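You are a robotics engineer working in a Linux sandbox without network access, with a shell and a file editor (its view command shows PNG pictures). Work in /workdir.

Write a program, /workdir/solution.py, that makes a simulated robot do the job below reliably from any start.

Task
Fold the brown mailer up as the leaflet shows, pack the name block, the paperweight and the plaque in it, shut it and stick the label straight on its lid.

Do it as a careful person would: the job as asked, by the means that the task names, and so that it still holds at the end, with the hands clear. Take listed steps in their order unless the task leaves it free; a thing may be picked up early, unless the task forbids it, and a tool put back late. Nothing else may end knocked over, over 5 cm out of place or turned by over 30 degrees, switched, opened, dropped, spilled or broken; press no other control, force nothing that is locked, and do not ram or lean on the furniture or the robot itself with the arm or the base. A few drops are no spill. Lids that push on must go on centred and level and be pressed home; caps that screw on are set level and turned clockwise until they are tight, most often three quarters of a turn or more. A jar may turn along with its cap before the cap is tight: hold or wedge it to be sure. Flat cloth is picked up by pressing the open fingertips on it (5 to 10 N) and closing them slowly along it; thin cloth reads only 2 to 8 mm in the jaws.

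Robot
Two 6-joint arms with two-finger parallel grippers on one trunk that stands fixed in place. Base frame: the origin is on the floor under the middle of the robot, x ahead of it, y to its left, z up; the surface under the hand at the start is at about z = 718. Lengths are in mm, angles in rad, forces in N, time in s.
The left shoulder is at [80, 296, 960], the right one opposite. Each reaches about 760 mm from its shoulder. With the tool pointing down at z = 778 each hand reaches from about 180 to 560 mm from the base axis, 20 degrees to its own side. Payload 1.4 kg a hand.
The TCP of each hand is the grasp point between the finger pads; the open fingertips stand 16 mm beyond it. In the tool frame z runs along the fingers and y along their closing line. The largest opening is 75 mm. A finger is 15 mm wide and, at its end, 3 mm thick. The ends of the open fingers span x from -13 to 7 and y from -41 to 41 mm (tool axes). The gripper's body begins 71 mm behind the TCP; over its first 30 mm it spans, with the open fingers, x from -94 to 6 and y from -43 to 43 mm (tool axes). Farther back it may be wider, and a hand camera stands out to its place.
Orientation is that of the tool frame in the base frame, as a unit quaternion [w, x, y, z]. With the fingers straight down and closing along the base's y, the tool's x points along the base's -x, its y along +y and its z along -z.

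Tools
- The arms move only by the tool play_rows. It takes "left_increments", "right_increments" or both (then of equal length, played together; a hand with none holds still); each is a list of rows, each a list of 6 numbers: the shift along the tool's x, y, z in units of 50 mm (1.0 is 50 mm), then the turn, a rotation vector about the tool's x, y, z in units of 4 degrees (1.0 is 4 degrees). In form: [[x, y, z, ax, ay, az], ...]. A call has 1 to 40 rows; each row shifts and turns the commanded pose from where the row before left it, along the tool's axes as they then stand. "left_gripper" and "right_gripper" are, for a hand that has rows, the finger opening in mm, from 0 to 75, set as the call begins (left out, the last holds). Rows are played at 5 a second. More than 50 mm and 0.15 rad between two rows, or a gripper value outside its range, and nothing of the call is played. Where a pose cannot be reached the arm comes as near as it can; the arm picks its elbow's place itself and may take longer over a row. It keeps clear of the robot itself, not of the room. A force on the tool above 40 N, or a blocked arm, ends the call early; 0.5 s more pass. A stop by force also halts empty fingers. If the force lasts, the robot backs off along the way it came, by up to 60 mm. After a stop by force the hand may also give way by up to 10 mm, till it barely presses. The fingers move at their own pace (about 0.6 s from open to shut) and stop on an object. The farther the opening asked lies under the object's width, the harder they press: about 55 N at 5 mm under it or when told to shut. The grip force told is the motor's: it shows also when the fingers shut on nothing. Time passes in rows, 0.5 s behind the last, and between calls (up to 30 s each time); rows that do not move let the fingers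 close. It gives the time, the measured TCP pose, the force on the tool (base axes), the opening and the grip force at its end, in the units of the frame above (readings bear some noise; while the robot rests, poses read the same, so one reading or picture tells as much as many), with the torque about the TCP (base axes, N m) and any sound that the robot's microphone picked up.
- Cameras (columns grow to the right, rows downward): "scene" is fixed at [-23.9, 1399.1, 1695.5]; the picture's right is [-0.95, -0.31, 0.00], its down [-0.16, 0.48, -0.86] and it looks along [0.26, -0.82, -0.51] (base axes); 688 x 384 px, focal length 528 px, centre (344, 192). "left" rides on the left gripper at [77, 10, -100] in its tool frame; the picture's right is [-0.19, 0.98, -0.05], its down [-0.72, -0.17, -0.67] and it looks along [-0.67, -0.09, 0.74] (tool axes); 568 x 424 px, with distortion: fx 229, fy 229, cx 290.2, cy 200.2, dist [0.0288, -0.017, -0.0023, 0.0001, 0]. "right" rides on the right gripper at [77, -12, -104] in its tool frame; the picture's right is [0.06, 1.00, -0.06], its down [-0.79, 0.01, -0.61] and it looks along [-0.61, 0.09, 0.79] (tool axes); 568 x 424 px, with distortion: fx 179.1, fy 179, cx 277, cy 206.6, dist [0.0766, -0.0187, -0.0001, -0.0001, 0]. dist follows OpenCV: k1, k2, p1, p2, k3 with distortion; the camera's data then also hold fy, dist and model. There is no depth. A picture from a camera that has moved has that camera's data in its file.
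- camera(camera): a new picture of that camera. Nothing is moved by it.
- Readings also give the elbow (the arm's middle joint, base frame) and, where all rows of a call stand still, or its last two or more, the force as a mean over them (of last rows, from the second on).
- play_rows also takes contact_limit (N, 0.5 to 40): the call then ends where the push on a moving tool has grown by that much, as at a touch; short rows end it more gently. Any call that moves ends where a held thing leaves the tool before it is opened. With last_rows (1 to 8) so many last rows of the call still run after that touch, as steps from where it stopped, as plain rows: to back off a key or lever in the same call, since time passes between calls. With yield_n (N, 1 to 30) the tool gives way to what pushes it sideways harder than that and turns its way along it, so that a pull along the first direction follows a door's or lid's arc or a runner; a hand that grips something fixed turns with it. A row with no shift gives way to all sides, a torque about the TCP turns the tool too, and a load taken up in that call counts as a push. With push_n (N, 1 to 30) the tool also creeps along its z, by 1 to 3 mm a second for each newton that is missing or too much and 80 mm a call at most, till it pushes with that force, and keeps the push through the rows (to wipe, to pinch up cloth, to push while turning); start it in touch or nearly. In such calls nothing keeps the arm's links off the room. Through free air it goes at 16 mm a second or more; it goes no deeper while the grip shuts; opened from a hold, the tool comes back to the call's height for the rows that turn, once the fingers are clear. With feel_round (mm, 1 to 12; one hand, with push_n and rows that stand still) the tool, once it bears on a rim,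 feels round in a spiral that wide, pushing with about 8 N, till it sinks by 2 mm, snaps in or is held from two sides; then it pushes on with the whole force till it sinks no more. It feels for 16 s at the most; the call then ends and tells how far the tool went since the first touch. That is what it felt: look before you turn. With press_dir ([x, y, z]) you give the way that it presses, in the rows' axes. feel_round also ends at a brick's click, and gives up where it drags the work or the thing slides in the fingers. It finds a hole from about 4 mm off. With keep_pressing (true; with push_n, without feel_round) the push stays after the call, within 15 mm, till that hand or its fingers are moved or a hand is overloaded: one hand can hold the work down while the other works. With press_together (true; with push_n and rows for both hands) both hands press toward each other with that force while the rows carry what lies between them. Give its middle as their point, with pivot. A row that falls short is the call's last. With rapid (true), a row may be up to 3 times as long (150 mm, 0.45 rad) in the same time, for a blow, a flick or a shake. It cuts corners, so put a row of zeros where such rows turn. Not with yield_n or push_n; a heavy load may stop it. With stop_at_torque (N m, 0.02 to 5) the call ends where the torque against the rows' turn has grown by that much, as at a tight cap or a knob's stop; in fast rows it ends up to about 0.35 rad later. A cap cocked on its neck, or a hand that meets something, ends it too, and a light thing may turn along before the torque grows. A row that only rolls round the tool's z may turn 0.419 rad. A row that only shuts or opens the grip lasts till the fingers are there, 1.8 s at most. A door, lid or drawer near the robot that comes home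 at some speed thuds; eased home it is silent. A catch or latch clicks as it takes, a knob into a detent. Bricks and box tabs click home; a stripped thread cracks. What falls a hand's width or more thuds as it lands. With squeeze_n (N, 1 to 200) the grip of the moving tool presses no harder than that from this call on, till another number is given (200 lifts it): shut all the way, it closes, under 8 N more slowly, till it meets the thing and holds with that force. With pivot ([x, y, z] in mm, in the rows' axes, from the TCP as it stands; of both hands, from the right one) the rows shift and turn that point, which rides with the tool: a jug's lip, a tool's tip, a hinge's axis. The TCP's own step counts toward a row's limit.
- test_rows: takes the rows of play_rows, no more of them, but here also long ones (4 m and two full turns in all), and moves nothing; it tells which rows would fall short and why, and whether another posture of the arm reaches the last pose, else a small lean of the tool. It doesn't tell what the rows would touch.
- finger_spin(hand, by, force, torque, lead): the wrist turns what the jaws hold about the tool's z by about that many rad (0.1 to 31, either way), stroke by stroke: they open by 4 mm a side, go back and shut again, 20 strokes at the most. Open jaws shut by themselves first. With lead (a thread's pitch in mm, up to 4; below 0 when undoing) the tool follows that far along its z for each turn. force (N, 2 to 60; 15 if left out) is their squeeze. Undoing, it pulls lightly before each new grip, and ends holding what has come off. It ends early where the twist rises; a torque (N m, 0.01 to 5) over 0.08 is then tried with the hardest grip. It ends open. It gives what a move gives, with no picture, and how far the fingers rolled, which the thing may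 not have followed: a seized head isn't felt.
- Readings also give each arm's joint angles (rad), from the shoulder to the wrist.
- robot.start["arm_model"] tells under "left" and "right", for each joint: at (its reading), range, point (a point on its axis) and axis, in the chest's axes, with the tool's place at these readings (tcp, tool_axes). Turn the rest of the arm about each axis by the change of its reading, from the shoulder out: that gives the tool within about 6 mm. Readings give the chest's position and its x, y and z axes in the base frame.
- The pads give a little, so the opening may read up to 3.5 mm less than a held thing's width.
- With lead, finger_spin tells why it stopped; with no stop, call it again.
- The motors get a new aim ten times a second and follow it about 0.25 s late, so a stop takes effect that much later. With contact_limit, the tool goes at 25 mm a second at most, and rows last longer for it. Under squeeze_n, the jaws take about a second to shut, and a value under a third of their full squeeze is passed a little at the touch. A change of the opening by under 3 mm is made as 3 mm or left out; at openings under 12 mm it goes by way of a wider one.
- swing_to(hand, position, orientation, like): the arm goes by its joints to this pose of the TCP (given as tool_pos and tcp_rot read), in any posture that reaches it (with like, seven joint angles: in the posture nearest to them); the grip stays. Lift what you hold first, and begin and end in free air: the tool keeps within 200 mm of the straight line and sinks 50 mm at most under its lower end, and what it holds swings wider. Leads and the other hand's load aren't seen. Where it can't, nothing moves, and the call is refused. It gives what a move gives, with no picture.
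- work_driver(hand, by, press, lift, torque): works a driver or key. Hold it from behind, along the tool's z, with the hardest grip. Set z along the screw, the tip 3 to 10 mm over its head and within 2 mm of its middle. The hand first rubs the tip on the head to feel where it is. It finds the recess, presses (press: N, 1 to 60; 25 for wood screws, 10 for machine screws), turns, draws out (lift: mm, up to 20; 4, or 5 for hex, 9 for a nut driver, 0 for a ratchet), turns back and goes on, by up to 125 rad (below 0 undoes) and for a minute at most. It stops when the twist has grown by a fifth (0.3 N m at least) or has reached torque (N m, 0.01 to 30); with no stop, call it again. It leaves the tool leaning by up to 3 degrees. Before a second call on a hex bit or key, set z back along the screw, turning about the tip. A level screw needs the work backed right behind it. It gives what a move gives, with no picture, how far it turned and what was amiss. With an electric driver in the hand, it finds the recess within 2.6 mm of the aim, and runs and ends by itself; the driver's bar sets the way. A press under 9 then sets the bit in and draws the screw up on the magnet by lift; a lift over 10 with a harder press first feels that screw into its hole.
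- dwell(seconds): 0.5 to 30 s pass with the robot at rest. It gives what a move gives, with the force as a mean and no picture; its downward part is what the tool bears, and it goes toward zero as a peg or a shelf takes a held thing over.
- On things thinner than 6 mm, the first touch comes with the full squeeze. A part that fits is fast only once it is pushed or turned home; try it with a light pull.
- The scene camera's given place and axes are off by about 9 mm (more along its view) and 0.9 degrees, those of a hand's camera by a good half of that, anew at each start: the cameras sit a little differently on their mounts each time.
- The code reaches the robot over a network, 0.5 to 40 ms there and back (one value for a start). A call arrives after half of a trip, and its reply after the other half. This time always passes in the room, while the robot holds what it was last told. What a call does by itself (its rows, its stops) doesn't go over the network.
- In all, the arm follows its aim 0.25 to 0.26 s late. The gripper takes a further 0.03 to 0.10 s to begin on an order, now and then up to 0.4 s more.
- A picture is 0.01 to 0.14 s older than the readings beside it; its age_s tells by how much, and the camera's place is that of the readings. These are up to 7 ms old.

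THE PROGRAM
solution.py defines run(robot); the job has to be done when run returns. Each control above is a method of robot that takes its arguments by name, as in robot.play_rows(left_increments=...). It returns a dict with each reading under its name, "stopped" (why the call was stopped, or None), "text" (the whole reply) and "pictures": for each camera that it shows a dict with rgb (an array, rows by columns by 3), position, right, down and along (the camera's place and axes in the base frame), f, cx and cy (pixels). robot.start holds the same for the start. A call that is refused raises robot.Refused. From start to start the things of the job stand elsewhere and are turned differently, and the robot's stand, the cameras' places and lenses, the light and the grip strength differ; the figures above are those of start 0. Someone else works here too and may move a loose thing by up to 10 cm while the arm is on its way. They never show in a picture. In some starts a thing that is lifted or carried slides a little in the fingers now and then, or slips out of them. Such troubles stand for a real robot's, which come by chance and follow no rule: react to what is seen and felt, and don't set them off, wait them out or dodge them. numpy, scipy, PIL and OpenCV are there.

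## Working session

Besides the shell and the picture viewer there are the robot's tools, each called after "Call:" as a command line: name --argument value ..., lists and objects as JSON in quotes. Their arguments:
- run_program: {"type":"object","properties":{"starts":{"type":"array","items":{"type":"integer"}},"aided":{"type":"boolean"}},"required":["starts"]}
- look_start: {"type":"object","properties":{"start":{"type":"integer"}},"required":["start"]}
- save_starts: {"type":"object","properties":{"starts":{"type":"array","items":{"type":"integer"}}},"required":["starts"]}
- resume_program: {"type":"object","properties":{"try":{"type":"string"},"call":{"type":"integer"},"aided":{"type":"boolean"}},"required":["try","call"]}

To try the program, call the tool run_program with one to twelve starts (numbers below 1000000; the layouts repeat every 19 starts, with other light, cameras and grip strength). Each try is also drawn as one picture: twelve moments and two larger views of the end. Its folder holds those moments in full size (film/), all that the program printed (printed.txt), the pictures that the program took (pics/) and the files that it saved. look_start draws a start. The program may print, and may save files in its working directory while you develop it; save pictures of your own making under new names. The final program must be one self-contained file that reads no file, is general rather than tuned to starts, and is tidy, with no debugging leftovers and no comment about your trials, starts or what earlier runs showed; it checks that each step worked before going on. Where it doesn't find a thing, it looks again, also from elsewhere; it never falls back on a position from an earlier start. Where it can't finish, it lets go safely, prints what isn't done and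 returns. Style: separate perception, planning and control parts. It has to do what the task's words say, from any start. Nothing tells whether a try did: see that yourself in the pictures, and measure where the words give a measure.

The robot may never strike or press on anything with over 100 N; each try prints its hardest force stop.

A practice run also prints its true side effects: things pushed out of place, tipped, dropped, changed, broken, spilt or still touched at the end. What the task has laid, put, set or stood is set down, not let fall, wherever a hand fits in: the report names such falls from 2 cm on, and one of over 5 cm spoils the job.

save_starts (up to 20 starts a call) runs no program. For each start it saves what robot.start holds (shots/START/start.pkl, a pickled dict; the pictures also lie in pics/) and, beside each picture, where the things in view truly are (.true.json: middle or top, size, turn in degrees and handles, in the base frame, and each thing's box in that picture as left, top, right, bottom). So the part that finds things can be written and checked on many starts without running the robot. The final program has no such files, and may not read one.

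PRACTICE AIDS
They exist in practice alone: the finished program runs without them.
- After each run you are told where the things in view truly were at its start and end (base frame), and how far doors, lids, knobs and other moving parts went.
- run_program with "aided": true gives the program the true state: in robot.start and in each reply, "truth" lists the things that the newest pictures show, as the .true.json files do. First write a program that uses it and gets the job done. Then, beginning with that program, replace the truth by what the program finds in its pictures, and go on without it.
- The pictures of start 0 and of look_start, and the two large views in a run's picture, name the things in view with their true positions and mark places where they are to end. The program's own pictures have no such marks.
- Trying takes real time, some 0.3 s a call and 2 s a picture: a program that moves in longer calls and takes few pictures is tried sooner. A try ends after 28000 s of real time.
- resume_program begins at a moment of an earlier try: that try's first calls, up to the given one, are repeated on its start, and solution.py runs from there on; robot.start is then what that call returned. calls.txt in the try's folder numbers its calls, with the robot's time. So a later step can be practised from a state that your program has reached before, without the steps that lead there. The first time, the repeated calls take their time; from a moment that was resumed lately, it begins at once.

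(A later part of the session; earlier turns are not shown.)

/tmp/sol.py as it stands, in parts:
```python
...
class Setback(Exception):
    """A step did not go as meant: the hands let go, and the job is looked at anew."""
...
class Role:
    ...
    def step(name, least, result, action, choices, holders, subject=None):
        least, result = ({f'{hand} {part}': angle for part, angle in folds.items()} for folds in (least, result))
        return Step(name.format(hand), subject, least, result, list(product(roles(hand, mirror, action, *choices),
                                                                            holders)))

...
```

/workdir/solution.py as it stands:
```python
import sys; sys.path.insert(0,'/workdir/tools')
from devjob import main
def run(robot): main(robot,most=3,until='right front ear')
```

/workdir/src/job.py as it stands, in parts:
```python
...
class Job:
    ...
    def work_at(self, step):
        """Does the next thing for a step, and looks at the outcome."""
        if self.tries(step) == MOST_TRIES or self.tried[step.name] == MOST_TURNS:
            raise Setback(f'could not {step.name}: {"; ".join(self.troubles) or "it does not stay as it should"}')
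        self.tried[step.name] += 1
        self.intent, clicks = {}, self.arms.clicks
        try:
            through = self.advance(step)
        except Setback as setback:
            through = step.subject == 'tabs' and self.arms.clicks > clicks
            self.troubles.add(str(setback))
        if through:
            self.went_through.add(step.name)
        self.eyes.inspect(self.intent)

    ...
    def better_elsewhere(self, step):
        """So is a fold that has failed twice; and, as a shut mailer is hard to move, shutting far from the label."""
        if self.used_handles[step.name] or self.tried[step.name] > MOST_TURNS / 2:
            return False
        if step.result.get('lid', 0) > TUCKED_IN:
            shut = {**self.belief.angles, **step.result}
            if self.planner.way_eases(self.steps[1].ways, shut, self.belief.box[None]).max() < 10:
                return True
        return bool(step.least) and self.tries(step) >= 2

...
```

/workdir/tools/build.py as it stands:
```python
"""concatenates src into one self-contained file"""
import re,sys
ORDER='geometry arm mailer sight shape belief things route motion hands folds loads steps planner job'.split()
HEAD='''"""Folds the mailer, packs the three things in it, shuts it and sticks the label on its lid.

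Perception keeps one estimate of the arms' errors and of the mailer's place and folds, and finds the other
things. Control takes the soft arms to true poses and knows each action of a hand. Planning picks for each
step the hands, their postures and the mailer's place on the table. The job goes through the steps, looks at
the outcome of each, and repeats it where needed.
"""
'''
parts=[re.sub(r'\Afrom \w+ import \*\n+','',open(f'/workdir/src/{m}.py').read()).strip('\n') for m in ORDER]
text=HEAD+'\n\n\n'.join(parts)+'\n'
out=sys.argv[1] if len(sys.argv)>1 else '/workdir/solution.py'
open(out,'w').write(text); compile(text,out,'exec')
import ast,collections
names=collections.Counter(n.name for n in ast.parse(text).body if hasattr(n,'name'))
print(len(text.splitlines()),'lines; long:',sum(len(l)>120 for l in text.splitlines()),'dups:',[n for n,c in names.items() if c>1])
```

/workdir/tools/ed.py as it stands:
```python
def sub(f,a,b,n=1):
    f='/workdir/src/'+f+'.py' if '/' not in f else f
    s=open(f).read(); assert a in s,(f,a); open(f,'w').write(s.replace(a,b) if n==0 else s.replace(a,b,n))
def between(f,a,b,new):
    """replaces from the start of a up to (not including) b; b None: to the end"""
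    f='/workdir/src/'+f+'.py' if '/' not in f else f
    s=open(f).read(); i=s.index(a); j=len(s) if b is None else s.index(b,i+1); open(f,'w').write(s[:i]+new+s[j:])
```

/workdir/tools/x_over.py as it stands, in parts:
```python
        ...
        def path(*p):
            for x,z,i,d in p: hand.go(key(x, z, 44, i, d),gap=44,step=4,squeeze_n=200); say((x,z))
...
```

Call:
run_program --starts '[313,332,351,325]' --aided true

```text
start 313: the program ran to its end; ended at 1118 s after 409 calls; force stops 0; side effects: none; picture: runs/139_start313/film.png
truly, at the start (base frame, mm): brown mailer middle [341.0, -165.0, 715.0], turned 79.0 degrees; name block middle [319.0, 81.0, 723.0], turned -119.0 degrees; brown mailer inside top [337.0, -164.0, 717.0], turned 79.0 degrees; paperweight middle [553.0, -99.0, 722.0], turned 153.0 degrees; plaque middle [508.0, -57.0, 722.0], turned 48.0 degrees; label middle [108.0, -501.0, 789.0], turned -112.0 degrees; brown mailer right back ear middle [284.0, -43.0, 715.0], turned to 0.0 degrees (shut 90.0, open 0.0); brown mailer right lid wing middle [201.0, -38.0, 715.0], turned to 0.0 degrees (shut 90.0, open 0.0); brown mailer right inner wall middle [375.0, 9.0, 715.0], turned to 0.0 degrees (shut 90.0, open 0.0); brown mailer right wall top middle [369.0, -21.0, 715.0], turned to 0.0 degrees (shut 90.0, open 0.0); brown mailer right outer wall middle [363.0, -51.0, 715.0], turned to -0.0 degrees (shut 90.0, open 0.0); brown mailer back wall middle [261.0, -149.0, 715.0], turned to -0.0 degrees (shut 90.0, open 0.0); brown mailer lid middle [183.0, -134.0, 715.0], turned to -0.0 degrees (shut 90.0, open 0.0); brown mailer right front ear middle [440.0, -74.0, 715.0], turned to -0.0 degrees (shut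 90.0, open 0.0); brown mailer left back ear middle [241.0, -256.0, 715.0], turned to 0.0 degrees (shut 90.0, open 0.0); brown mailer left inner wall middle [306.0, -339.0, 715.0], turned to 0.0 degrees (shut 90.0, open 0.0)
truly, at the end (base frame, mm): brown mailer middle [428.0, -82.0, 715.0], turned -4.0 degrees; name block middle [438.0, 325.0, 723.0], turned 180.0 degrees; brown mailer inside top [428.0, -78.0, 717.0], turned -4.0 degrees; paperweight middle [101.0, -702.0, 722.0], turned 151.0 degrees; plaque middle [255.0, -701.0, 722.0], turned -1.0 degrees; label middle [108.0, -501.0, 789.0], turned -112.0 degrees; leaflet middle [504.0, -469.0, 846.0], turned -129.0 degrees; label feeder middle [148.0, -517.0, 751.0], turned -112.0 degrees; brown mailer left front ear middle [317.0, -135.0, 741.0], turned to -13.0 degrees (shut 90.0, open 0.0); brown mailer tuck flap middle [436.0, 43.0, 881.0], turned to -1.3 degrees (shut 90.0, open 0.0); brown mailer front wall middle [425.0, -137.0, 742.0], turned to 87.6 degrees (shut 90.0, open 0.0); brown mailer left lid wing middle [337.0, 13.0, 816.0], turned to 0.0 degrees (shut 90.0, open 0.0); brown mailer left wall top middle [282.0, -73.0, 715.0], turned to 0.3 degrees (shut 90.0, open 0.0); brown mailer left outer wall middle [312.0, -75.0, 715.0], turned to 0.0 degrees (shut 90.0, open 0.0); brown mailer left inner wall middle [251.0, -71.0, 715.0], turned to 0.0 degrees (shut 90.0, open 0.0); brown mailer right front ear middle [532.0, -149.0, 741.0], turned to -13.0 degrees (shut 90.0, open 0.0)
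truly, parts that move: brown mailer right back ear turns from 90 (shut) to 0 (open) degrees: 0 at the start, -27.9 to 0.1 on the way, -13.1 at the end; brown mailer right lid wing turns from 90 (shut) to 0 (open) degrees: 0 at the start, 0 to 0.1 on the way, 0.1 at the end; brown mailer right inner wall turns from 90 (shut) to 0 (open) degrees: 0 at the start, 0 to 0.2 on the way, 0 at the end; brown mailer right wall top turns from 90 (shut) to 0 (open) degrees: 0 at the start, -0.2 to 0.2 on the way, 0.2 at the end; brown mailer right outer wall turns from 90 (shut) to 0 (open) degrees: -0 at the start, -0 to -0 on the way, -0 at the end; brown mailer back wall turns from 90 (shut) to 0 (open) degrees: -0 at the start, -0 to 146.5 on the way, 78.6 at the end; brown mailer lid turns from 90 (shut) to 0 (open) degrees: -0 at the start, -36.1 to 31.9 on the way, -16.7 at the end; brown mailer right front ear turns from 90 (shut) to 0 (open) degrees: -0 at the start, -27.9 to -0 on the way, -13 at the end

start 332: the program ran to its end; ended at 886 s after 320 calls; force stops 0; side effects: none; picture: runs/139_start332/film.png
truly, at the start (base frame, mm): brown mailer middle [341.0, -165.0, 715.0], turned 79.0 degrees; name block middle [319.0, 81.0, 723.0], turned -119.0 degrees; brown mailer inside top [337.0, -164.0, 717.0], turned 79.0 degrees; paperweight middle [553.0, -99.0, 722.0], turned 153.0 degrees; plaque middle [508.0, -57.0, 722.0], turned 48.0 degrees; brown mailer left outer wall middle [318.0, -279.0, 715.0], turned to -0.0 degrees (shut 90.0, open 0.0); brown mailer left wall top middle [312.0, -309.0, 715.0], turned to 0.0 degrees (shut 90.0, open 0.0); brown mailer left back ear middle [241.0, -256.0, 715.0], turned to 0.0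 degrees (shut 90.0, open 0.0); brown mailer right back ear middle [284.0, -43.0, 715.0], turned to 0.0 degrees (shut 90.0, open 0.0); brown mailer left inner wall middle [306.0, -339.0, 715.0], turned to 0.0 degrees (shut 90.0, open 0.0); brown mailer right lid wing middle [201.0, -39.0, 715.0], turned to 0.0 degrees (shut 90.0, open 0.0); brown mailer right inner wall middle [375.0, 9.0, 715.0], turned to 0.0 degrees (shut 90.0, open 0.0); brown mailer right wall top middle [369.0, -21.0, 715.0], turned to 0.0 degrees (shut 90.0, open 0.0); brown mailer left front ear middle [398.0, -287.0, 715.0], turned to -0.0 degrees (shut 90.0, open 0.0); brown mailer right outer wall middle [363.0, -51.0, 715.0], turned to -0.0 degrees (shut 90.0, open 0.0); brown mailer back wall middle [261.0, -149.0, 715.0], turned to -0.0 degrees (shut 90.0, open 0.0)
truly, at the end (base frame, mm): brown mailer middle [429.0, -108.0, 715.0], turned 9.0 degrees; brown mailer inside top [428.0, -104.0, 717.0], turned 9.0 degrees; paperweight middle [101.0, -702.0, 722.0], turned -117.0 degrees; plaque middle [253.0, -701.0, 722.0], turned -1.0 degrees; label middle [107.0, -501.0, 789.0], turned -112.0 degrees; brown mailer left front ear middle [335.0, -188.0, 741.0], turned to -24.8 degrees (shut 90.0, open 0.0); leaflet middle [502.0, -465.0, 846.0], turned -128.0 degrees; label feeder middle [147.0, -517.0, 751.0], turned -112.0 degrees; brown mailer left lid wing middle [320.0, -46.0, 818.0], turned to 0.0 degrees (shut 90.0, open 0.0); brown mailer left inner wall middle [254.0, -137.0, 715.0], turned to -0.0 degrees (shut 90.0, open 0.0); brown mailer front wall middle [438.0, -161.0, 742.0], turned to 90.4 degrees (shut 90.0, open 0.0); brown mailer left wall top middle [284.0, -132.0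, 715.0], turned to 0.0 degrees (shut 90.0, open 0.0); brown mailer left outer wall middle [315.0, -127.0, 715.0], turned to 0.0 degrees (shut 90.0, open 0.0); brown mailer tuck flap middle [411.0, -1.0, 887.0], turned to -1.3 degrees (shut 90.0, open 0.0); brown mailer left back ear middle [313.0, -65.0, 741.0], turned to -13.1 degrees (shut 90.0, open 0.0); brown mailer lid middle [416.0, -30.0, 818.0], turned to -17.1 degrees (shut 90.0, open 0.0)
truly, parts that move: brown mailer left outer wall turns from 90 (shut) to 0 (open) degrees: -0 at the start, -0 to -0 on the way, 0 at the end; brown mailer left wall top turns from 90 (shut) to 0 (open) degrees: 0 at the start, 0 to 0 on the way, 0 at the end; brown mailer left back ear turns from 90 (shut) to 0 (open) degrees: 0 at the start, -27.9 to 0 on the way, -13.1 at the end; brown mailer right back ear turns from 90 (shut) to 0 (open) degrees: 0 at the start, -27.9 to 0 on the way, -13.1 at the end; brown mailer left inner wall turns from 90 (shut) to 0 (open) degrees: 0 at the start, 0 to 0 on the way, -0 at the end; brown mailer right lid wing turns from 90 (shut) to 0 (open) degrees: 0 at the start, 0 to 0 on the way, 0 at the end; brown mailer right inner wall turns from 90 (shut) to 0 (open) degrees: 0 at the start, 0 to 0.2 on the way, 0.1 at the end; brown mailer right wall top turns from 90 (shut) to 0 (open) degrees: 0 at the start, -0.2 to 0 on the way, -0.1 at the end

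start 351: the program ran to its end; ended at 1296 s after 501 calls; force stops 0; side effects: none; picture: runs/139_start351/film.png
truly, at the start (base frame, mm): brown mailer middle [341.0, -165.0, 715.0], turned 79.0 degrees; name block middle [319.0, 81.0, 723.0], turned -119.0 degrees; brown mailer inside top [337.0, -164.0, 717.0], turned 79.0 degrees; paperweight middle [553.0, -99.0, 722.0], turned 153.0 degrees; plaque middle [508.0, -57.0, 722.0], turned 48.0 degrees; brown mailer right back ear middle [284.0, -43.0, 715.0], turned to 0.0 degrees (shut 90.0, open 0.0); brown mailer right lid wing middle [201.0, -38.0, 715.0], turned to 0.0 degrees (shut 90.0, open 0.0); brown mailer right inner wall middle [375.0, 9.0, 715.0], turned to 0.0 degrees (shut 90.0, open 0.0); brown mailer right wall top middle [369.0, -21.0, 715.0], turned to 0.0 degrees (shut 90.0, open 0.0); brown mailer right outer wall middle [363.0, -51.0, 715.0], turned to -0.0 degrees (shut 90.0, open 0.0); brown mailer back wall middle [261.0, -149.0, 715.0], turned to -0.0 degrees (shut 90.0, open 0.0); brown mailer left outer wall middle [318.0, -279.0, 715.0], turned to -0.0 degrees (shut 90.0, open 0.0); brown mailer left wall top middle [312.0, -309.0, 715.0], turned to 0.0 degrees (shut 90.0, open 0.0); brown mailer left back ear middle [241.0, -256.0, 715.0], turned to 0.0 degrees (shut 90.0, open 0.0); brown mailer lid middle [183.0, -134.0, 715.0], turned to -0.0 degrees (shut 90.0, open 0.0); brown mailer left inner wall middle [306.0, -339.0, 715.0], turned to 0.0 degrees (shut 90.0, open 0.0)
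truly, at the end (base frame, mm): brown mailer middle [448.0, -43.0, 715.0], turned 2.0 degrees; name block middle [583.0, 256.0, 723.0], turned -80.0 degrees; brown mailer inside top [447.0, -39.0, 717.0], turned 2.0 degrees; paperweight middle [102.0, -702.0, 722.0], turned 7.0 degrees; plaque middle [253.0, -702.0, 722.0], turned 180.0 degrees; label middle [108.0, -501.0, 789.0], turned -112.0 degrees; leaflet middle [502.0, -465.0, 846.0], turned -128.0 degrees; label feeder middle [148.0, -517.0, 751.0], turned -112.0 degrees; brown mailer tuck flap middle [443.0, 63.0, 889.0], turned to -1.4 degrees (shut 90.0, open 0.0); brown mailer left front ear middle [342.0, -107.0, 741.0], turned to -13.0 degrees (shut 90.0, open 0.0); brown mailer left lid wing middle [348.0, 32.0, 819.0], turned to 0.0 degrees (shut 90.0, open 0.0); brown mailer lid middle [444.0, 35.0, 818.0], turned to -14.8 degrees (shut 90.0, open 0.0); brown mailer front wall middle [450.0, -98.0, 742.0], turned to 87.5 degrees (shut 90.0, open 0.0); brown mailer left inner wall middle [271.0, -50.0, 715.0], turned to -0.0 degrees (shut 90.0, open 0.0); brown mailer left wall top middle [301.0, -49.0, 715.0], turned to 0.2 degrees (shut 90.0, open 0.0); brown mailer left outer wall middle [332.0, -48.0, 715.0], turned to 0.0 degrees (shut 90.0, open 0.0)
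truly, parts that move: brown mailer right back ear turns from 90 (shut) to 0 (open) degrees: 0 at the start, -24.6 to 0 on the way, -10.9 at the end; brown mailer right lid wing turns from 90 (shut) to 0 (open) degrees: 0 at the start, 0 to 0.1 on the way, 0 at the end; brown mailer right inner wall turns from 90 (shut) to 0 (open) degrees: 0 at the start, 0 to 0.2 on the way, 0.1 at the end; brown mailer right wall top turns from 90 (shut) to 0 (open) degrees: 0 at the start, -0.2 to 0 on the way, -0.1 at the end; brown mailer right outer wall turns from 90 (shut) to 0 (open) degrees: -0 at the start, -0 to 0.3 on the way, 0 at the end; brown mailer back wall turns from 90 (shut) to 0 (open) degrees: -0 at the start, -0 to 145 on the way, 83.6 at the end; brown mailer left outer wall turns from 90 (shut) to 0 (open) degrees: -0 at the start, -0 to 0.3 on the way, 0 at the end; brown mailer left wall top turns from 90 (shut) to 0 (open) degrees: 0 at the start, 0 to 0.2 on the way, 0.2 at the end

start 325: the program ran to its end; ended at 659 s after 249 calls; force stops 0; side effects: none; picture: runs/139_start325/film.png
truly, at the start (base frame, mm): brown mailer middle [346.0, 165.0, 723.0], turned -51.0 degrees; name block middle [196.0, 553.0, 731.0], turned 126.0 degrees; brown mailer inside top [349.0, 167.0, 725.0], turned -51.0 degrees; paperweight middle [304.0, 385.0, 730.0], turned -175.0 degrees; plaque middle [304.0, 564.0, 730.0], turned 176.0 degrees; label middle [355.0, -132.0, 797.0], turned -42.0 degrees; brown mailer left inner wall middle [235.0, 303.0, 723.0], turned to 0.0 degrees (shut 90.0, open 0.0); label feeder middle [384.0, -100.0, 759.0], turned -42.0 degrees; brown mailer right front ear middle [351.0, 31.0, 723.0],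 turned to -0.0 degrees (shut 90.0, open 0.0); brown mailer left wall top middle [254.0, 280.0, 723.0], turned to 0.0 degrees (shut 90.0, open 0.0); brown mailer left back ear middle [341.0, 299.0, 723.0], turned to 0.0 degrees (shut 90.0, open 0.0); brown mailer left outer wall middle [274.0, 256.0, 723.0], turned to -0.0 degrees (shut 90.0, open 0.0); brown mailer front wall middle [283.0, 115.0, 723.0], turned to 0.0 degrees (shut 90.0, open 0.0); brown mailer left lid wing middle [412.0, 341.0, 723.0], turned to 0.0 degrees (shut 90.0, open 0.0); brown mailer right outer wall middle [418.0, 74.0, 723.0], turned to -0.0 degrees (shut 90.0, open 0.0); brown mailer left front ear middle [216.0, 200.0, 723.0], turned to -0.0 degrees (shut 90.0, open 0.0)
truly, at the end (base frame, mm): brown mailer middle [327.0, 275.0, 723.0], turned -12.0 degrees; name block middle [196.0, 553.0, 731.0], turned 126.0 degrees; brown mailer inside top [328.0, 279.0, 725.0], turned -12.0 degrees; paperweight middle [244.0, 674.0, 730.0], turned 159.0 degrees; plaque middle [304.0, 564.0, 730.0], turned 176.0 degrees; label middle [355.0, -132.0, 797.0], turned -42.0 degrees; brown mailer tuck flap middle [356.0, 413.0, 877.0], turned to -1.3 degrees (shut 90.0, open 0.0); brown mailer left lid wing middle [252.0, 387.0, 819.0], turned to 0.0 degrees (shut 90.0, open 0.0); brown mailer lid middle [346.0, 367.0, 818.0], turned to -30.8 degrees (shut 90.0, open 0.0); brown mailer right lid wing middle [441.0, 347.0, 819.0], turned to 0.0 degrees (shut 90.0, open 0.0); brown mailer left back ear middle [238.0, 363.0, 748.0], turned to -27.5 degrees (shut 90.0, open 0.0); brown mailer left front ear middle [209.0, 239.0, 749.0], turned to -11.8 degrees (shut 90.0, open 0.0); brown mailer front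 wall middle [315.0, 221.0, 750.0], turned to 86.9 degrees (shut 90.0, open 0.0); brown mailer left outer wall middle [213.0, 299.0, 723.0], turned to 0.0 degrees (shut 90.0, open 0.0); brown mailer left wall top middle [183.0, 306.0, 723.0], turned to 0.0 degrees (shut 90.0, open 0.0); brown mailer left inner wall middle [153.0, 312.0, 723.0], turned to -0.0 degrees (shut 90.0, open 0.0)
truly, parts that move: brown mailer left inner wall turns from 90 (shut) to 0 (open) degrees: 0 at the start, 0 to 0 on the way, -0 at the end; brown mailer right front ear turns from 90 (shut) to 0 (open) degrees: -0 at the start, -26.2 to -0 on the way, -11.8 at the end; brown mailer left wall top turns from 90 (shut) to 0 (open) degrees: 0 at the start, 0 to 0 on the way, 0 at the end; brown mailer left back ear turns from 90 (shut) to 0 (open) degrees: 0 at the start, -50.3 to 0 on the way, -27.5 at the end; brown mailer left outer wall turns from 90 (shut) to 0 (open) degrees: -0 at the start, -0 to 0.5 on the way, 0 at the end; brown mailer front wall turns from 90 (shut) to 0 (open) degrees: 0 at the start, 0 to 145.6 on the way, 86.9 at the end; brown mailer left lid wing turns from 90 (shut) to 0 (open) degrees: 0 at the start, 0 to 0 on the way, 0 at the end; brown mailer right outer wall turns from 90 (shut) to 0 (open) degrees: -0 at the start, -0 to 0.5 on the way, 0.1 at the end
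```

```bash
cd /workdir; for s in 313 351; do grep -vE "glance|spot" runs/139_start$s/log.txt | cut -c1-150; done; for s in 332 325; do tail -1 runs/139_start$s/log.txt; done
```

```text
survey 67 [341,-165,79] [334,-165,79] feeder [100,-502,-111] nam[312,79,57]e[-1,-2,-4] pla[501,-57,60]e[0,1,12] pap[544,-99,6]e[-2,0,0]
STEP 1 pry the front wall up @ 67
fold 67 r-1 pry_front[15] r1 + l-1 pin[22] r1
= 110 t279 [341,-165,79] err[0,0,0,0]
fold 110 r-1 pry_front[30] r2 + l-1 pin[22] r1
= 153 t365 [341,-165,79] f27 err[0,0,0,0]
STEP 2 fold the back wall @ 153
move 153 r-1 pin[19, 64] r2 [115,0] [460,-80,0] 29/29
carry 156 name block l [313,79,62] > [425,325,0]
put 175 nam[500,-2,8,101,0]
= 188 t464 [341,-165,79] err[-1,0,0,0]
move 188 r+1 pin[19, 64] r7 [176,0] [440,-60,-10] 32/32
carry 190 plaque r [500,-55,48] > [250,-700,0]
put 209 pla[-543,-18,7,-80,0]
= 223 t570 [341,-165,79] err[0,0,0,0]
move 223 r+1 pin[19, 64] r7 [176,0] [420,-80,-10] 30/30
carry 226 paperweight r [548,-97,4] > [100,-700,0]
put 245 pap[-573,133,7,72,0]
= 259 t686 [341,-165,79] err[-1,0,0,0]
move 259 r+1 pin[19, 64] r7 [176,0] [420,-80,-10] 30/30
!! 271 the mailer is stuck @ advance:71 move_mailer:116 drag:228 expect:256
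= 284 t757 [384,-137,48] err[0,-1,0,0]
move 284 r+1 pin[19, 64] r3 [115,0] [420,-80,-10] 20/20
!! 297 the mailer is stuck @ advance:71 move_mailer:116 drag:228 expect:256
= 310 t829 [455,-130,17] err[0,-1,0,0]
fold 310 l-1 fold_back[0] r0 + r-1 pin[20] r0
= 355 t960 [455,-131,17] b84 l-18 rbe-13 lbe-13 err[-1,-1,0,0]
STEP 3 fold the front wall @ 355
move 355 r-1 pin[19, 60] r1 [115,-14] [420,-80,-10] 11/11
= 378 t1034 [428,-83,-3] b79 err[0,-1,0,0]
fold 378 r-1 fold_front[15] r1 + l-1 pin[18] r0
= 408 t1114 [428,-82,-4] f88 rfe-13 lfe-13 err[0,-2,1,0]
STEP 4 fold the right front ear @ 408
END 1 2 m m m m !271 the mailer is stuck m !297 the mailer is stuck 3 m 4 [428,-82,-4] f88 b79 l-17 rfe-13 rbe-13 lfe-13 lbe-13 nam[-18,407,8,-176,0] 
survey 67 [341,-165,79] [334,-165,79] feeder [100,-502,-111] nam[312,82,69]e[-1,1,8] pla[501,-57,60]e[0,1,12] pap[544,-99,3]e[-2,0,0]
STEP 1 pry the front wall up @ 67
fold 67 r-1 pry_front[15] r1 + l-1 pin[22] r1
= 123 t300 [341,-165,79] err[0,0,0,0]
fold 123 r-1 pry_front[30] r2 + l-1 pin[22] r1
= 166 t386 [342,-165,79] err[0,0,0,0]
move 166 r+1 pin[19, 64] r7 [176,0] [440,-60,0] 29/29
carry 169 name block l [311,79,62] > [450,325,0]
put 188 nam[508,-21,8,101,0]
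= 201 t484 [342,-165,79] err[0,1,0,0]
move 201 r+1 pin[19, 64] r7 [176,0] [440,-60,-10] 32/32
carry 203 plaque r [504,-55,227] > [250,-700,0]
put 222 pla[-544,-15,7,101,0]
= 236 t591 [342,-165,79] err[0,0,0,0]
move 236 r+1 pin[19, 64] r7 [176,0] [400,-60,-10] 31/31
carry 239 paperweight r [546,-98,132] > [100,-700,0]
!! 243 the paperweight has moved @ carry:161 pick_up:22 look:289 expect:256
= 256 t674 [342,-165,79] err[-1,0,0,0]
move 256 r-1 pin[19, 64] r2 [115,0] [440,-40,-10] 31/31
carry 259 paperweight r [518,-39,146] > [100,-700,0]
put 278 pap[-573,133,7,-72,0]
= 291 t786 [342,-165,79] err[-1,0,0,0]
move 291 r+1 pin[19, 64] r7 [176,0] [440,-40,-10] 32/32
= 319 t861 [464,-126,29] err[-1,1,0,0]
fold 319 r-1 pry_front[15] r1 + l-1 pin[22] r0
= 367 t948 [463,-126,29] f26 err[-1,0,0,0]
STEP 2 fold the back wall @ 367
move 367 r-1 pin[19, 64] r0 [115,0] [440,-40,-10] 15/15
= 391 t1006 [448,-43,2] err[-1,-1,1,0]
carry 393 name block l [452,327,0] > [575,250,100]
put 412 nam[145,294,8,-82,0]
= 425 t1083 [448,-43,2] err[-2,-1,1,0]
fold 425 l-1 fold_back[0] r0 + r-1 pin[20] r0
= 469 t1204 [448,-43,2] b84 l-15 rbe-11 lbe-11 err[-1,-1,1,0]
STEP 3 fold the front wall @ 469
fold 469 r-1 fold_front[15] r1 + l-1 pin[18] r0
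= 500 t1291 [448,-43,2] f88 rfe-13 lfe-13 err[-1,-1,0,0]
STEP 4 fold the right front ear @ 500
END 1 m m m !243 the paperweight has moved m m 2 m 3 4 [448,-43,2] f88 b84 l-15 rfe-13 rbe-11 lfe-13 lbe-11 nam[145,294,8,-82,0] pla[-218,-652,7,178,0
END 1 2 m m m m 3 4 [429,-108,9] f90 b84 l-17 rfe-25 rbe-13 lfe-25 lbe-13 nam[72,429,8,171,0] pla[-267,-558,7,-10,0] pap[-417,-535,7,-126,0] lab[-380,-338,74,-121,0] n320 sim886 real1177
END 1 2 m m 3 m 4 [327,275,-12] f87 b82 l-31 rfe-12 rbe-28 lfe-12 lbe-28 nam[-186,245,8,138,0] pla[-83,278,7,-172,0] pap[-164,373,7,171,0] lab[112,-392,74,-30,0] n249 sim659 real715
```

```bash
cd /workdir && export OMP_NUM_THREADS=1 && python tools/build.py && wc -l solution.py && md5sum solution.py && sed -n 1,75p solution.py && sed -n 140,362p src/folds.py && cat src/loads.py
```

```text
2697 lines; long: 0 dups: []
2697 solution.py
1a042ddd097705bbdf7c10777c9ac53a  solution.py
"""Folds the mailer, packs the three things in it, shuts it and sticks the label on its lid.

Perception keeps one estimate of the arms' errors and of the mailer's place and folds, and finds the other
things. Control takes the soft arms to true poses and knows each action of a hand. Planning picks for each
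step the hands, their postures and the mailer's place on the table. The job goes through the steps, looks at
the outcome of each, and repeats it where needed.
"""
import re
from collections import Counter, defaultdict, namedtuple
from contextlib import ExitStack, contextmanager, suppress
from itertools import product

import cv2
import numpy as np
from scipy import ndimage, optimize, spatial, special
from scipy.spatial.transform import Rotation

# ======================================================================================================
# Geometry (mm, N; angles in degrees, but joint angles and rotation vectors in rad)
# ======================================================================================================

DEG = np.pi / 180
X, Y, Z = np.eye(3)


class Setback(Exception):
    """A step did not go as meant: the hands let go, and the job is looked at anew."""


def norm(v):
    return np.linalg.norm(v, axis=-1)


def unit(v):
    return np.asarray(v, float) / (norm(v)[..., None] + 1e-12)


def dot(a, b):
    return (a * b).sum(-1)


def wrap(degrees, period=360):
    return (degrees + period / 2) % period - period / 2


def grid(*axes):
    return np.stack(np.meshgrid(*axes, indexing='ij'), -1).astype(float)


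def heading(azimuth):
    return np.array([np.cos(azimuth * DEG), np.sin(azimuth * DEG), 0])


def turn(axis, angle):
    """Rotation matrices about coordinate axis 0, 1 or 2."""
    R = np.zeros(np.shape(angle) + (3, 3))
    i, j = (axis + 1) % 3, (axis + 2) % 3
    R[..., axis, axis] = 1
    R[..., i, i] = R[..., j, j] = np.cos(angle)
    R[..., j, i], R[..., i, j] = np.sin(angle), -np.sin(angle)
    return R


def rot(vector):
    return cv2.Rodrigues(np.asarray(vector, float))[0]


def rotvec(R):
    return Rotation.from_matrix(R).as_rotvec()


def axes(z, x):
    """The rotation with this z axis and its x axis as near to x as may be."""
    y = unit(np.cross(z, x))
    return np.column_stack([np.cross(y, unit(z)), y, unit(z)])


def fold_front(hand, tilt):
    crease, rest = Crease('front', 40, 1, tilt), hand.angles['front']
    hand.reach(crease.key(max(rest - 25, 0), 85, 50, above=25), 0)
    hand.look()
    hand.go(crease.key(max(rest - 12, 8), 62, 50))
    push_over(hand, crease, rest, 150)


def fold_back(hand, tilt):
    """Lifts the lid's far edge, slips in under it, and pushes it up, each time from nearer to the floor.

    In the end the lid rests on the other hand, which bends it straight again."""
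    def key(fold, radius, torque=0):
        return crease.key(fold, radius, 55, lift=torque / radius)

    crease, rest = Crease('back', 10, -1, tilt), hand.angles['back']
    if edge_height(hand, 'tuck') < 10:
        pry(hand, crease, 207, 34, (12, 14), (7.5, 10.5), 1.2)
        hand.go(crease.key(0, 224, 50, above=30), gap=0)
    else:
        hand.reach(crease.key(0, 224, 50, above=30), 0)
        hand.look()
    if rest < 20:
        hand.go(crease.key(0, 218, 50, above=12), crease.key(0, 213, 50, above=4),
                crease.key(0, 203, 50, push=1, above=4), crease.key(2, 195, 50, push=3, above=4),
                crease.key(8, 182, 55, push=2))
        hand.go(*(key(fold, 178, 240) for fold in range(15, 86, 10)), step=20, hold=15)
        hand.go(key(60, 180), key(35, 180), key(12, 180))
    if rest < 45:
        hand.go(key(10, 125), *(key(fold, 118, 240) for fold in range(25, 106, 10)), step=20, hold=15)
        hand.go(key(75, 120), key(45, 120), key(20, 110))
    hand.go(key(30, 45), step=20)
    push_over(hand, crease, 45, 158)
    hand.go(key(20, 130), key(15, 180))


def fold_ear(hand, end, R):
    name = f'right {end} ear'
    rest = min(hand.angles[name], 0)

    def key(fold, radius=36, off=5, load=0):
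        T = panel_frame(name, {**hand.angles, name: fold})
        y = PANELS[end].outward[1] * np.interp(fold, (45, 90, 140), (80, 69, 62))
        return at(apply(T, (85 + radius, y, -off)), R, load * T[:3, 2])

    hand.reach(key(rest, 40, 18 - .8 * rest), 0)
    hand.look()
    hand.go(*(key(fold, load=min(2.5, (fold - rest) / 15)) for fold in (*np.arange(rest, 138, 15), 143)))
    hand.wait(CREASE_TIME)
    hand.go(*map(key, range(130, 39, -15)))


def raise_side(hand, tilt, lean):
    crease = Crease('right outer', -27, -1, tilt)
    if edge_height(hand, 'right inner') < 12:
        pry(hand, crease, 116.5, 36, (12, 14), (8, 9), 1.5)
        hand.go(crease.key(0, 134, 38, above=40), gap=0)
    else:
        hand.reach(crease.key(0, 134, 38, above=40), 0)
        hand.look()
    hand.go(crease.key(0, 132, lean, above=15), crease.key(0, 127, lean, above=6),
            crease.key(0, 110, lean, push=1, above=6), crease.key(10, 100, lean, push=1),
            *(crease.key(fold, 100, lean, lift=1.5) for fold in (20, 35, 50, 65, 80)), hold=10)
    hand.go(*(crease.key(fold, 102, lean) for fold in (60, 40, 22)), crease.key(20, 135, 30))


def on_side(x, z, gap, lean, inward=0, down=0, toward=-90):
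    """A key for the inner fingertip of a hand that straddles the side."""
    return at((x, -3, z), leaning(toward, lean, -90), (-inward, 0, -down), gap / 2 + 1.5)


def crease_side(hand, crease, lean):
    """Folds the inner wall over close to its crease, and draws the side outward under it to overbend it."""
    def key(x, z, *load):
        return on_side(x, z, 0, lean, *load, toward=-55)

    hand.reach(crease.key(15, 135, 30), 0)
    hand.look()
    hand.go(crease.key(12, 104, 40), *(crease.key(fold, radius, 38, lift=1.5)
                                       for fold, radius in ((24, 86), (40, 76), (55, 70), (68, 70))),
            key(95, 72, 2), step=15)
    hand.go(key(80, 74, 3, 1), key(73, 69, 4, 3), key(69, 61, 2, 5), key(81, 63, 1, 5), key(96, 62, 1, 5),
            key(110, 56, 1, 5), key(111, 46, 1.5, 5), step=5)
    hand.wait(CREASE_TIME)
    hand.go(key(115, 75), key(140, 70))


def fold_side(hand, tilt, lean):
    """Stands the side up with one finger, and rolls it down over the ears with the other."""
    def key(x, z, gap, *load):
        return on_side(x, z, gap, lean, *load)

    crease = Crease('right outer', -27, -1, tilt)
    start = backed(crease.key(25, 50, 42, 72), 35)
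    if hand.angles['right top'] + hand.angles['right inner'] < 50:
        crease_side(hand, crease, lean)
        hand.go(start, gap=72)
    else:
        hand.reach(backed(start, 40), 72)
        hand.look()
    hand.go(*(crease.key(fold, 48, 42, 72, lift=np.interp(fold, (50, 90), (0, 4)))
              for fold in np.linspace(30, 90, 6)), step=15, squeeze_n=200)
    hand.go(crease.key(90, 48, 38, 44, lift=4), gap=44, hold=2)
    hand.go(key(44, 46, 44, 3, 4), step=8)
    hand.go(key(53, 38, 38, 1, 3), gap=38, step=5)
    hand.expect(hand.miss()[2] < 7 and norm(hand.miss()) < 17, 'the side is caught on the ears')
    hand.go(key(58, 23, 33, 0, 3), gap=33, step=5, hold=1)
    hand.go(key(70, 22, 20), key(78.5, 26, 10), gap=0, step=3, hold=4)
    hand.settle(X)
    set_tabs(hand, lean)


def set_tabs(hand, lean):
    """Strokes the tabs into their slots with the fingers wedged askew on the side, and presses them home."""
    def wedged(z, outward=0, down=0):
        R = turn(1, -np.arctan2(4.5, 55 - z)) @ leaning(-90, lean, -90)
        return at((78, -3, z), R, (outward, 0, -down), 8.25)

    for _ in range(3):
        hand.go(wedged(24))
        hand.go(wedged(24, 0, 2), gap=13, hold=6)
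        hand.go(wedged(24, 3, 4), wedged(10, 3, 4), step=1.5, hold=2)
        hand.go(on_side(74, 14, 20, lean), gap=20, hold=4)
        if hand.heard_click():
            break
    hand.go(on_side(74, 70, 20, lean))
    top = on_side(81.5, 56, 0, lean)
    hand.go(raised(top, 12), gap=0, hold=2)
    touch(hand, top, 12)
    if not hand.heard_click():
        hand.go(*(on_side(81.5, 56, 0, lean, inward, 20) for inward in (0, 5, -5, 5, -5, 0)), hold=2)
    hand.expect(hand.heard_click(), 'the tabs do not click home')


def bend_by_grip(hand, keys, back, time):
    """Takes a flap by its faces at the first key, bends it through the others, and eases it back."""
    hand.reach(backed(keys[0], 50), 30)
    hand.look()
    hand.go(keys[0])
    hand.grip(35, 1, 9)
    hand.go(*keys, hold=1)
    hand.wait(time)
    hand.go(*back)
    hand.go(gap=30, hold=2)
    hand.go(backed(back[-1], 50))


def bend_wing(hand, slant):
    def key(fold):
        T = panel_frame('right wing', {**hand.angles, 'right wing': fold})
        return Key(T @ tool_at(np.array([101, 160.5, 0]), axes(-heading(90 - slant), X)))

    bend_by_grip(hand, [key(fold) for fold in np.linspace(hand.angles['right wing'], 100, 11)],
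                 [key(fold) for fold in range(90, 54, -7)], 5)


def crimp_wing(hand, lean):
    """Straddles the lid from the side, which sweeps the wing in, and squeezes the two together."""
    def key(gap, inward=34, off=2, push=0):
        point = apply(panel_frame('lid', hand.angles), (77 - inward, 153.5, -off))
        return at(point, leaning(0, lean, 0), -push * X, -gap / 2)

    hand.reach(key(44, -48, 21), 44)
    hand.look()
    hand.go(key(44, -20, 21, 3), key(44, -5, 21, 4), key(44, 3, 16, 4), step=12)
    hand.go(key(38, 6, 7, 4), gap=38, hold=1)
    hand.go(key(38, 34, 7, 4), step=12, hold=1)
    for gap in (24, 11 if hand.angles['right wing'] < 70 else 8):
        hand.go(key(gap), gap=gap, hold=3, squeeze_n=30)
    hand.wait(CREASE_TIME)
    hand.go(key(66, 34, 7), gap=66, hold=2)
    hand.go(key(66, -25, 7), step=15)


def bend_tuck(hand, slant):
    def key(lid, tuck, down=0):
        T = panel_frame('tuck', {**hand.angles, 'lid': lid, 'tuck': tuck})
        return Key(T @ tool_at(np.array([45, 242, 0]), axes(-heading(90 - slant), X)), -down * Z)

    bend_by_grip(hand, [key(hand.angles['lid'], hand.angles['tuck']), key(-8, 45), key(-15, 85, 2), key(-28, 104, 3)],
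                 [key(-22, 80), key(-16, 62)], CREASE_TIME)


def on_lid_edge(lid, down, tilt):
    point = apply(panel_frame('lid', {'back': 90, 'lid': lid}), (5, 184, -HALF_CARD))
    return at(point, across(-90, 0, 1, tilt), -down * Z, -22)


def lead_tuck_in(hand, tilt):
    """Presses the tuck flap down, pinches it against the lid, and so leads it in behind the front wall."""
    def key(lid, tuck, gap, along=0, down=0):
        point = apply(panel_frame('tuck', {'back': 90, 'lid': lid, 'tuck': tuck}), (5, 244, -HALF_CARD))
        return at(point, across(-90, max(0, lid - 30), 1, tilt), -along * turn(0, lid * DEG) @ Z - down * Z,
                  gap / 2)

    def folds():
        return hand.angles['back'] + hand.angles['lid'] - 90, hand.angles['tuck']

    hand.reach(raised(key(*folds(), 52), 30), 52)
    hand.look()
    lid, tuck = folds()
    upright = max(lid + 4, 3)
    hand.go(raised(key(lid, tuck, 52), 20), key(lid, tuck, 52), key(lid + 2, 90, 52, 6), key(upright, 102, 52, 7),
            step=6)
    hand.go(key(upright, 108, 35, 7), gap=35, hold=3, squeeze_n=200)
    hand.go(key(upright + 3, 118, 35, 7), key(max(upright + 4, 30), 119, 35, 4), step=5, hold=1)
    hand.expect(not hand.holds(39.5), 'the tuck flap has slipped from the fingertip')
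    hand.go(*(key(fold, 118, 35, 0, 2.5) for fold in np.linspace(max(upright + 8, 35), 71, 9)), step=8)
    hand.go(on_lid_edge(75, 3, tilt), gap=44, hold=1)
    hand.expect(norm(hand.miss()) < 20, 'the lid does not follow')


def shut_lid(hand, tilt):
    if hand.angles['lid'] < TUCKED_IN:
        lead_tuck_in(hand, tilt)
    else:
        hand.reach(raised(on_lid_edge(75, 0, tilt), 25), 44)
        hand.look()
    hand.go(*(on_lid_edge(lid, down, tilt) for lid, down in ((82, 3), (90, 3), (90, 8))), step=6, hold=1)
    hand.expect(hand.miss()[2] < 8, 'the lid does not go down')
    hand.wait(CREASE_TIME)
from folds import *

# ======================================================================================================
# Control: what a hand does with an item or the label, in that thing's frame or the mailer's
# ======================================================================================================

Grasp = namedtuple('Grasp', 'key width toward')
TIP_HEIGHT = 3
LABEL_SPOT = np.array([20, 0, 54.5])


def item_grasp(name, toward, camera, tilt, end=0, lean=0):
    """A grasp in the middle of an item, or near one of its ends (1 or -1)."""
    width, length = (abs(heading(azimuth)) @ ITEMS[name].size for azimuth in (toward, toward + 90))
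    point = end * (length / 2 - 10) * heading(toward + 90) + (TIP_HEIGHT + abs(tilt) / 15 + abs(lean) / 2) * Z
    return Grasp(at(point, across(toward, lean, camera, tilt)), width, toward)


def pick_up(hand, grasp):
    touching = raised(grasp.key, -TIP_HEIGHT)
    hand.reach(raised(grasp.key, 50), min(grasp.width + 28, 75))
    hand.look()
    hand.go(raised(grasp.key, 24))
    hand.look()
    touch(hand, touching, 6)
    hand.expect(hand.miss()[2] < 9, 'a finger came down on something')
    hand.go(touching, grasp.key)
    hand.grip(200, 12, grasp.width + 8)
    hand.go(raised(grasp.key, 25), step=12)


def set_down(hand, grasp, spot, lean):
    """With a lean, the item comes down on one edge and tips flat as the fingers open."""
    edge = spot + grasp.width / 2 * heading(grasp.toward)
    key = Key(about(edge, heading(grasp.toward + 90), lean) @ shift(*spot) @ grasp.key.pose)
    above = Key(shift(*(64 * Z + lean * heading(grasp.toward) if spot[2] else 25 * Z)) @ key.pose)
    hand.reach(above)
    hand.go(raised(key, 16), step=15)
    touch(hand, key, 4)
    hand.expect(norm(hand.miss()) < 22, 'the thing does not go down')
    hand.go(key)
    hand.expect(hand.holds(), 'the thing has slipped from the fingers')
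    hand.release(grasp.width + 12)
    hand.go(above)


def label_key(y, z, slope, swing, camera):
    """A key at the label's near end, with a finger above it and one below."""
    return at((0, y, z), turn(0, -slope * DEG) @ turn(2, swing * DEG) @ axes(Y, camera * X))


def peel_label(hand, swing, camera, slope):
    """Raises the label's free end to the slope of the fingers, pinches it, and draws it off."""
    key = label_key(-27, -2, slope, swing, camera)
    before = Key(shift(26 * np.tan(swing * DEG), -26, 5) @ key.pose)
    hand.reach(raised(before, 30), 22)
    hand.look()
    lifted = label_key(-13 - 13.5 * np.cos(slope * DEG), 13.5 * np.sin(slope * DEG) - 2, slope, swing, camera)
    hand.go(before, key, lifted, step=8, hold=1)
    hand.grip(200, -2, 3)
    hand.go(*(label_key(y, z, slope + z / 6, swing, camera) for y, z in ((-32, 8), (-39, 20), (-44, 40), (-44, 80))),
            step=6)


def on_lid(key):
    return Key(shift(*LABEL_SPOT) @ key.pose)


def lay_label(hand, swing, camera, slope):
    """Sets the label's far end on the lid, and lowers its near end in an arc about that."""
    arc = [on_lid(label_key(39 - 67 * np.cos(angle), 67 * np.sin(angle), slope, swing, camera))
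           for angle in np.linspace(slope + 3, 5, 6) * DEG]
    hand.reach(raised(arc[0], 22))
    hand.look()
    hand.go(*arc, step=6, hold=1)


def let_label_go(hand, swing, camera, slope):
    first, *others = (on_lid(label_key(y, z, slope, swing, camera))
                      for y, z in ((-25, 12), (-32, 12), (-46, 15), (-55, 18), (-62, 30)))
    hand.go(first, gap=12, hold=3)
    hand.go(*others, step=4)


def press_label(hand, R):
    pin(hand, LABEL_SPOT + 22 * Y, R, 7)


def smooth_label(hand, R):
    hand.reach(at(LABEL_SPOT + 30 * Z, R), 0)
    hand.look()
    for x, y in ((0, 0), (-8, 14), (-18, 30), (18, 30), (8, -14), (18, -30), (-18, -30)):
        key = at(LABEL_SPOT + [x, y, 0], R)
        touch(hand, key, 7)
        hand.go(key, raised(key, 12))
```

```bash
cd /workdir && cat src/motion.py src/route.py
```

```text
from route import *

# ======================================================================================================
# Control: moving the arms
# ======================================================================================================

Key = namedtuple('Key', 'pose force', defaults=[np.zeros(3)])
PARKED = {hand: forward(hand, np.array([.25 * SIDE[hand], -.25, 1.85, 1.3, 0, 0]))[0] for hand in HANDS}


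def placed(key, origin, mirror):
    """A key that was given in a thing's frame (or in each of many), in the robot's."""
    T = origin * [mirror, 1, 1, 1]
    return Key(T @ key.pose * [1, mirror, 1, 1], T[..., :3, :3] @ key.force)


def between(a, b, share):
    return Key(blend(a.pose, b.pose, share), a.force + share * (b.force - a.force))


def subdivide(start, stops, step, turning):
    """Puts enough keys between the stops, each a dict by hand, for all hands to move in small steps."""
    rows = []
    for stop in stops:
        count = 1 + int(max(max(norm(key.pose[:3, 3] - start[hand].pose[:3, 3]) / step,
                                norm(rotvec(key.pose[:3, :3] @ start[hand].pose[:3, :3].T)) / turning
                                + norm(key.force - start[hand].force) / 8) for hand, key in stop.items()))
        rows += [{hand: between(start[hand], key, (i + 1) / count) for hand, key in stop.items()}
                 for i in range(count)]
        start = stop
    return rows


class Arms:
    """Takes the tools to true poses, with forces at the fingertips."""

    def __init__(self, robot, belief, obstacles):
        self.robot, self.belief = robot, belief
        self.reading = {hand: Reading(robot.start, hand) for hand in HANDS}
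        self.obstacles = obstacles
        self.command, self.goal, self.lag, self.loads = {}, {}, {}, {}
        self.clicks = 0
        self.rebase()

    def call(self, control, **arguments):
        try:
            reply = getattr(self.robot, control)(**arguments)
        except self.robot.Refused as refusal:
            raise Setback(f'the robot refused: {refusal}') from refusal
        self.clicks += reply['text'].count('click')
        if 'clock' in reply:
            self.reading = {hand: Reading(reply, hand) for hand in HANDS}
        return reply

    def pose(self, hand):
        return self.belief.tool(self.reading[hand])

    def balls(self, hand):
        return balls(hand, inverse(hand, self.pose(hand))[0], self.reading[hand].gap)

    def view(self, hand):
        return View(self.call('camera', camera=hand)['pictures'][hand], self.reading[hand])

    def rebase(self):
        for hand, reading in self.reading.items():
            self.command[hand], self.goal[hand] = Key(reading.pose), Key(self.pose(hand))
            self.lag[hand] = reading.joints, np.zeros(6)

    def synchronise(self):
        """Rows are relative; an absolute move makes the commanded poses exactly known. Tells if it was made."""
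        done = []
        for hand, (T, _) in self.command.items():
            with suppress(Setback):
                self.call('swing_to', hand=hand, position=T[:3, 3].tolist(),
                          orientation=np.roll(Rotation.from_matrix(T[:3, :3]).as_quat(), 1).tolist())
                done.append(hand)
        return len(done) == len(HANDS)

    def order(self, hand, key):
        """The pose to command for a key, allowing for the arm's errors, softness and friction."""
        q = self.belief.joints_for(hand, key.pose)
        before, lag = self.lag[hand]
        self.lag[hand] = q, np.clip(lag + 1.5 * (q - before), -JOINT_LAG, JOINT_LAG)
        q = loaded(hand, q, key.force) + self.lag[hand][1]
        return Key(forward(hand, np.clip(q, LIMITS[0] + .01, LIMITS[1] - .01))[0])

    def send(self, rows, options):
        increments = {hand + '_increments': [] for hand in rows[0]}
        for row in rows:
            for hand, key in row.items():
                move = inv(self.command[hand].pose) @ key.pose
                increments[hand + '_increments'].append(
                    np.r_[move[:3, 3] / 50, rotvec(move[:3, :3]) / (4 * DEG)].tolist())
            self.command.update(row)
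        return self.call('play_rows', **increments, **options)

    def play(self, stops, step=25, hold=0, **options):
        """Moves through stops, each a dict of keys by hand, and rests for some rows at the last.

        It goes on after a harmless stop: card that leaves the fingers, or a peak in a force that was meant."""
        hands = list(stops[0])
        peaks = 2 * any(stop[hand].force.any() for stop in [self.goal, *stops] for hand in hands)
        rows = [{hand: self.order(hand, key) for hand, key in row.items()}
                for row in subdivide(self.goal, stops + stops[-1:] * hold, step, .12)]
        self.goal.update(stops[-1])
        while rows := subdivide(self.command, rows, 49, .145):
            reply = self.send(rows[:40], options)
            if not reply['stopped'] and 'short by' not in reply['text']:
                rows = rows[40:]
                continue
            stop = re.search(r'row (\d+).*(held thing|the force)', reply['text'])
            peaks -= bool(stop) and stop[2] == 'the force'
            harmless = stop and peaks >= 0 and not any(hand in self.loads for hand in hands)
            if harmless:
                rows = rows[min(int(stop[1]), len(rows)) - 1:]
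                self.command.update(rows[0])
            if not (harmless and self.synchronise()):
                self.rebase()
                raise Setback(f'a move ended early ({reply["stopped"] or "out of reach"})')

    def travel(self, hand, T, gap=None):
        """Goes to a pose on a way that keeps the arm and its load clear of everything."""
        other_arm, solids = self.balls(OTHER[hand]), self.obstacles()
        gap = None if hand in self.loads else gap
        grip = {} if gap is None else {hand + '_gripper': gap}
        if grip and gap < self.reading[hand].gap - 10:
            self.play([{hand: self.goal[hand]}], **grip)

        def room(q):
            arm = balls(hand, q, self.reading[hand].gap if gap is None else gap)
            least = np.minimum(clearance(*arm, solids), apart(arm, other_arm) - 10)
            if hand in self.loads:
                least = np.minimum(least, clearance(apply(forward(hand, q)[0], self.loads[hand]), 0, solids))
            return least

        for berth in (20, 8):
            path = find_route(inverse(hand, self.goal[hand].pose)[0], inverse(hand, T)[0], room, berth)
            if path is not None:
                poses = forward(hand, resample(path, joint_distance(path[1:], path[:-1]), 24))[0]
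                return self.play([{hand: Key(pose)} for pose in poses[1:]], 45, **grip)
        raise Setback(f'no free way for the {hand} hand')

    def is_parked(self, hand):
        return np.allclose(PARKED[hand], self.goal[hand].pose)

    def park(self, hand):
        if not self.is_parked(hand):
            self.travel(hand, PARKED[hand], 75)
from things import *

# ======================================================================================================
# Planning: ways for one arm
# ======================================================================================================


def joint_distance(a, b):
    return norm((a - b) * JOINT_LEVER)


def resample(points, lengths, step):
    """Evenly spaced points along a path whose legs have these lengths."""
    along = np.r_[0, np.cumsum(lengths)]
    stops = np.linspace(0, along[-1], int(along[-1] / step) + 2)
    return np.stack([np.interp(stops, along, column) for column in np.transpose(points)], 1)


def find_route(start, goal, room, berth):
    """Joint angles from start to goal that keep room(q) at the berth, by growing two random trees."""
    random = np.random.default_rng(0)
    at_start, at_goal = room(np.array([start, goal])) - 2

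    def roomy(q):
        near_ends = np.minimum(at_start + joint_distance(q, start) / 10, at_goal + joint_distance(q, goal) / 10)
        return (room(q) >= np.minimum(berth, near_ends)).all()

    def free(a, b):
        q = np.linspace(a, b, int(joint_distance(a, b) / 10) + 2)
        return roomy(q[::5]) and roomy(q)

    def nearest(branches, q):
        return branches[joint_distance(np.array([branch[-1] for branch in branches]), q).argmin()]

    def shortened(path):
        for _ in range(40):
            i, j = np.sort(random.choice(len(path) - 1, 2, replace=False))
            a, b = (path[k] + random.random() * (path[k + 1] - path[k]) for k in (i, j))
            if free(a, b):
                path = path[:i + 1] + [a, b] + path[j + 1:]

    if free(start, goal):
        return np.array([start, goal])
    trees = [[start]], [[goal]]
    for i in range(1500):
        aim = start + random.random() * (goal - start) + random.normal(size=6) * (60 + i / 2) / JOINT_LEVER
        aim = np.clip(aim, LIMITS[0] + .08, LIMITS[1] - .08)
        branch = nearest(trees[i % 2], aim)
        q = branch[-1] + (aim - branch[-1]) * min(1, 100 / joint_distance(aim, branch[-1]))
        if free(branch[-1], q):
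            trees[i % 2].append(branch + [q])
            other = nearest(trees[1 - i % 2], q)
            if free(q, other[-1]):
                return shortened((branch + [q] + other[::-1])[::-1 if i % 2 else 1])
    return None
```

```bash
cd /workdir && export OMP_NUM_THREADS=1 && python - <<'E'
import sys; sys.path.insert(0,'tools')
from ed import *
sub('job','''raise Setback(f'could not {step.name}: {"; ".join(self.troubles) or "it does not stay as it should"}')''','''raise Setback('; '.join([f'could not {step.name}', *self.troubles]))''')
sub('job','''        """So is a fold that has failed twice; and, as a shut mailer is hard to move, shutting far from the label."""''','''        """Whether to move the mailer first: if a fold has failed twice, or if it would be shut far from the label."""''')
E
python tools/build.py && md5sum solution.py && cp solution.py dev/built_140.py && python -c "import solution; print('ok')" && (python -m pyflakes solution.py 2>/dev/null; grep -nE "open\(|pickle|print\(" solution.py); df -h /workdir | tail -1
```

```text
2697 lines; long: 0 dups: []
5a4bfaac32fb6b8cef6a34f4c5131e82  solution.py
ok
2694:        print(f'Stopped: {setback}. Not done: {", ".join(step.name for step in job.steps)}.')
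/dev/vda        252G  9.7G   72G  12% /
```

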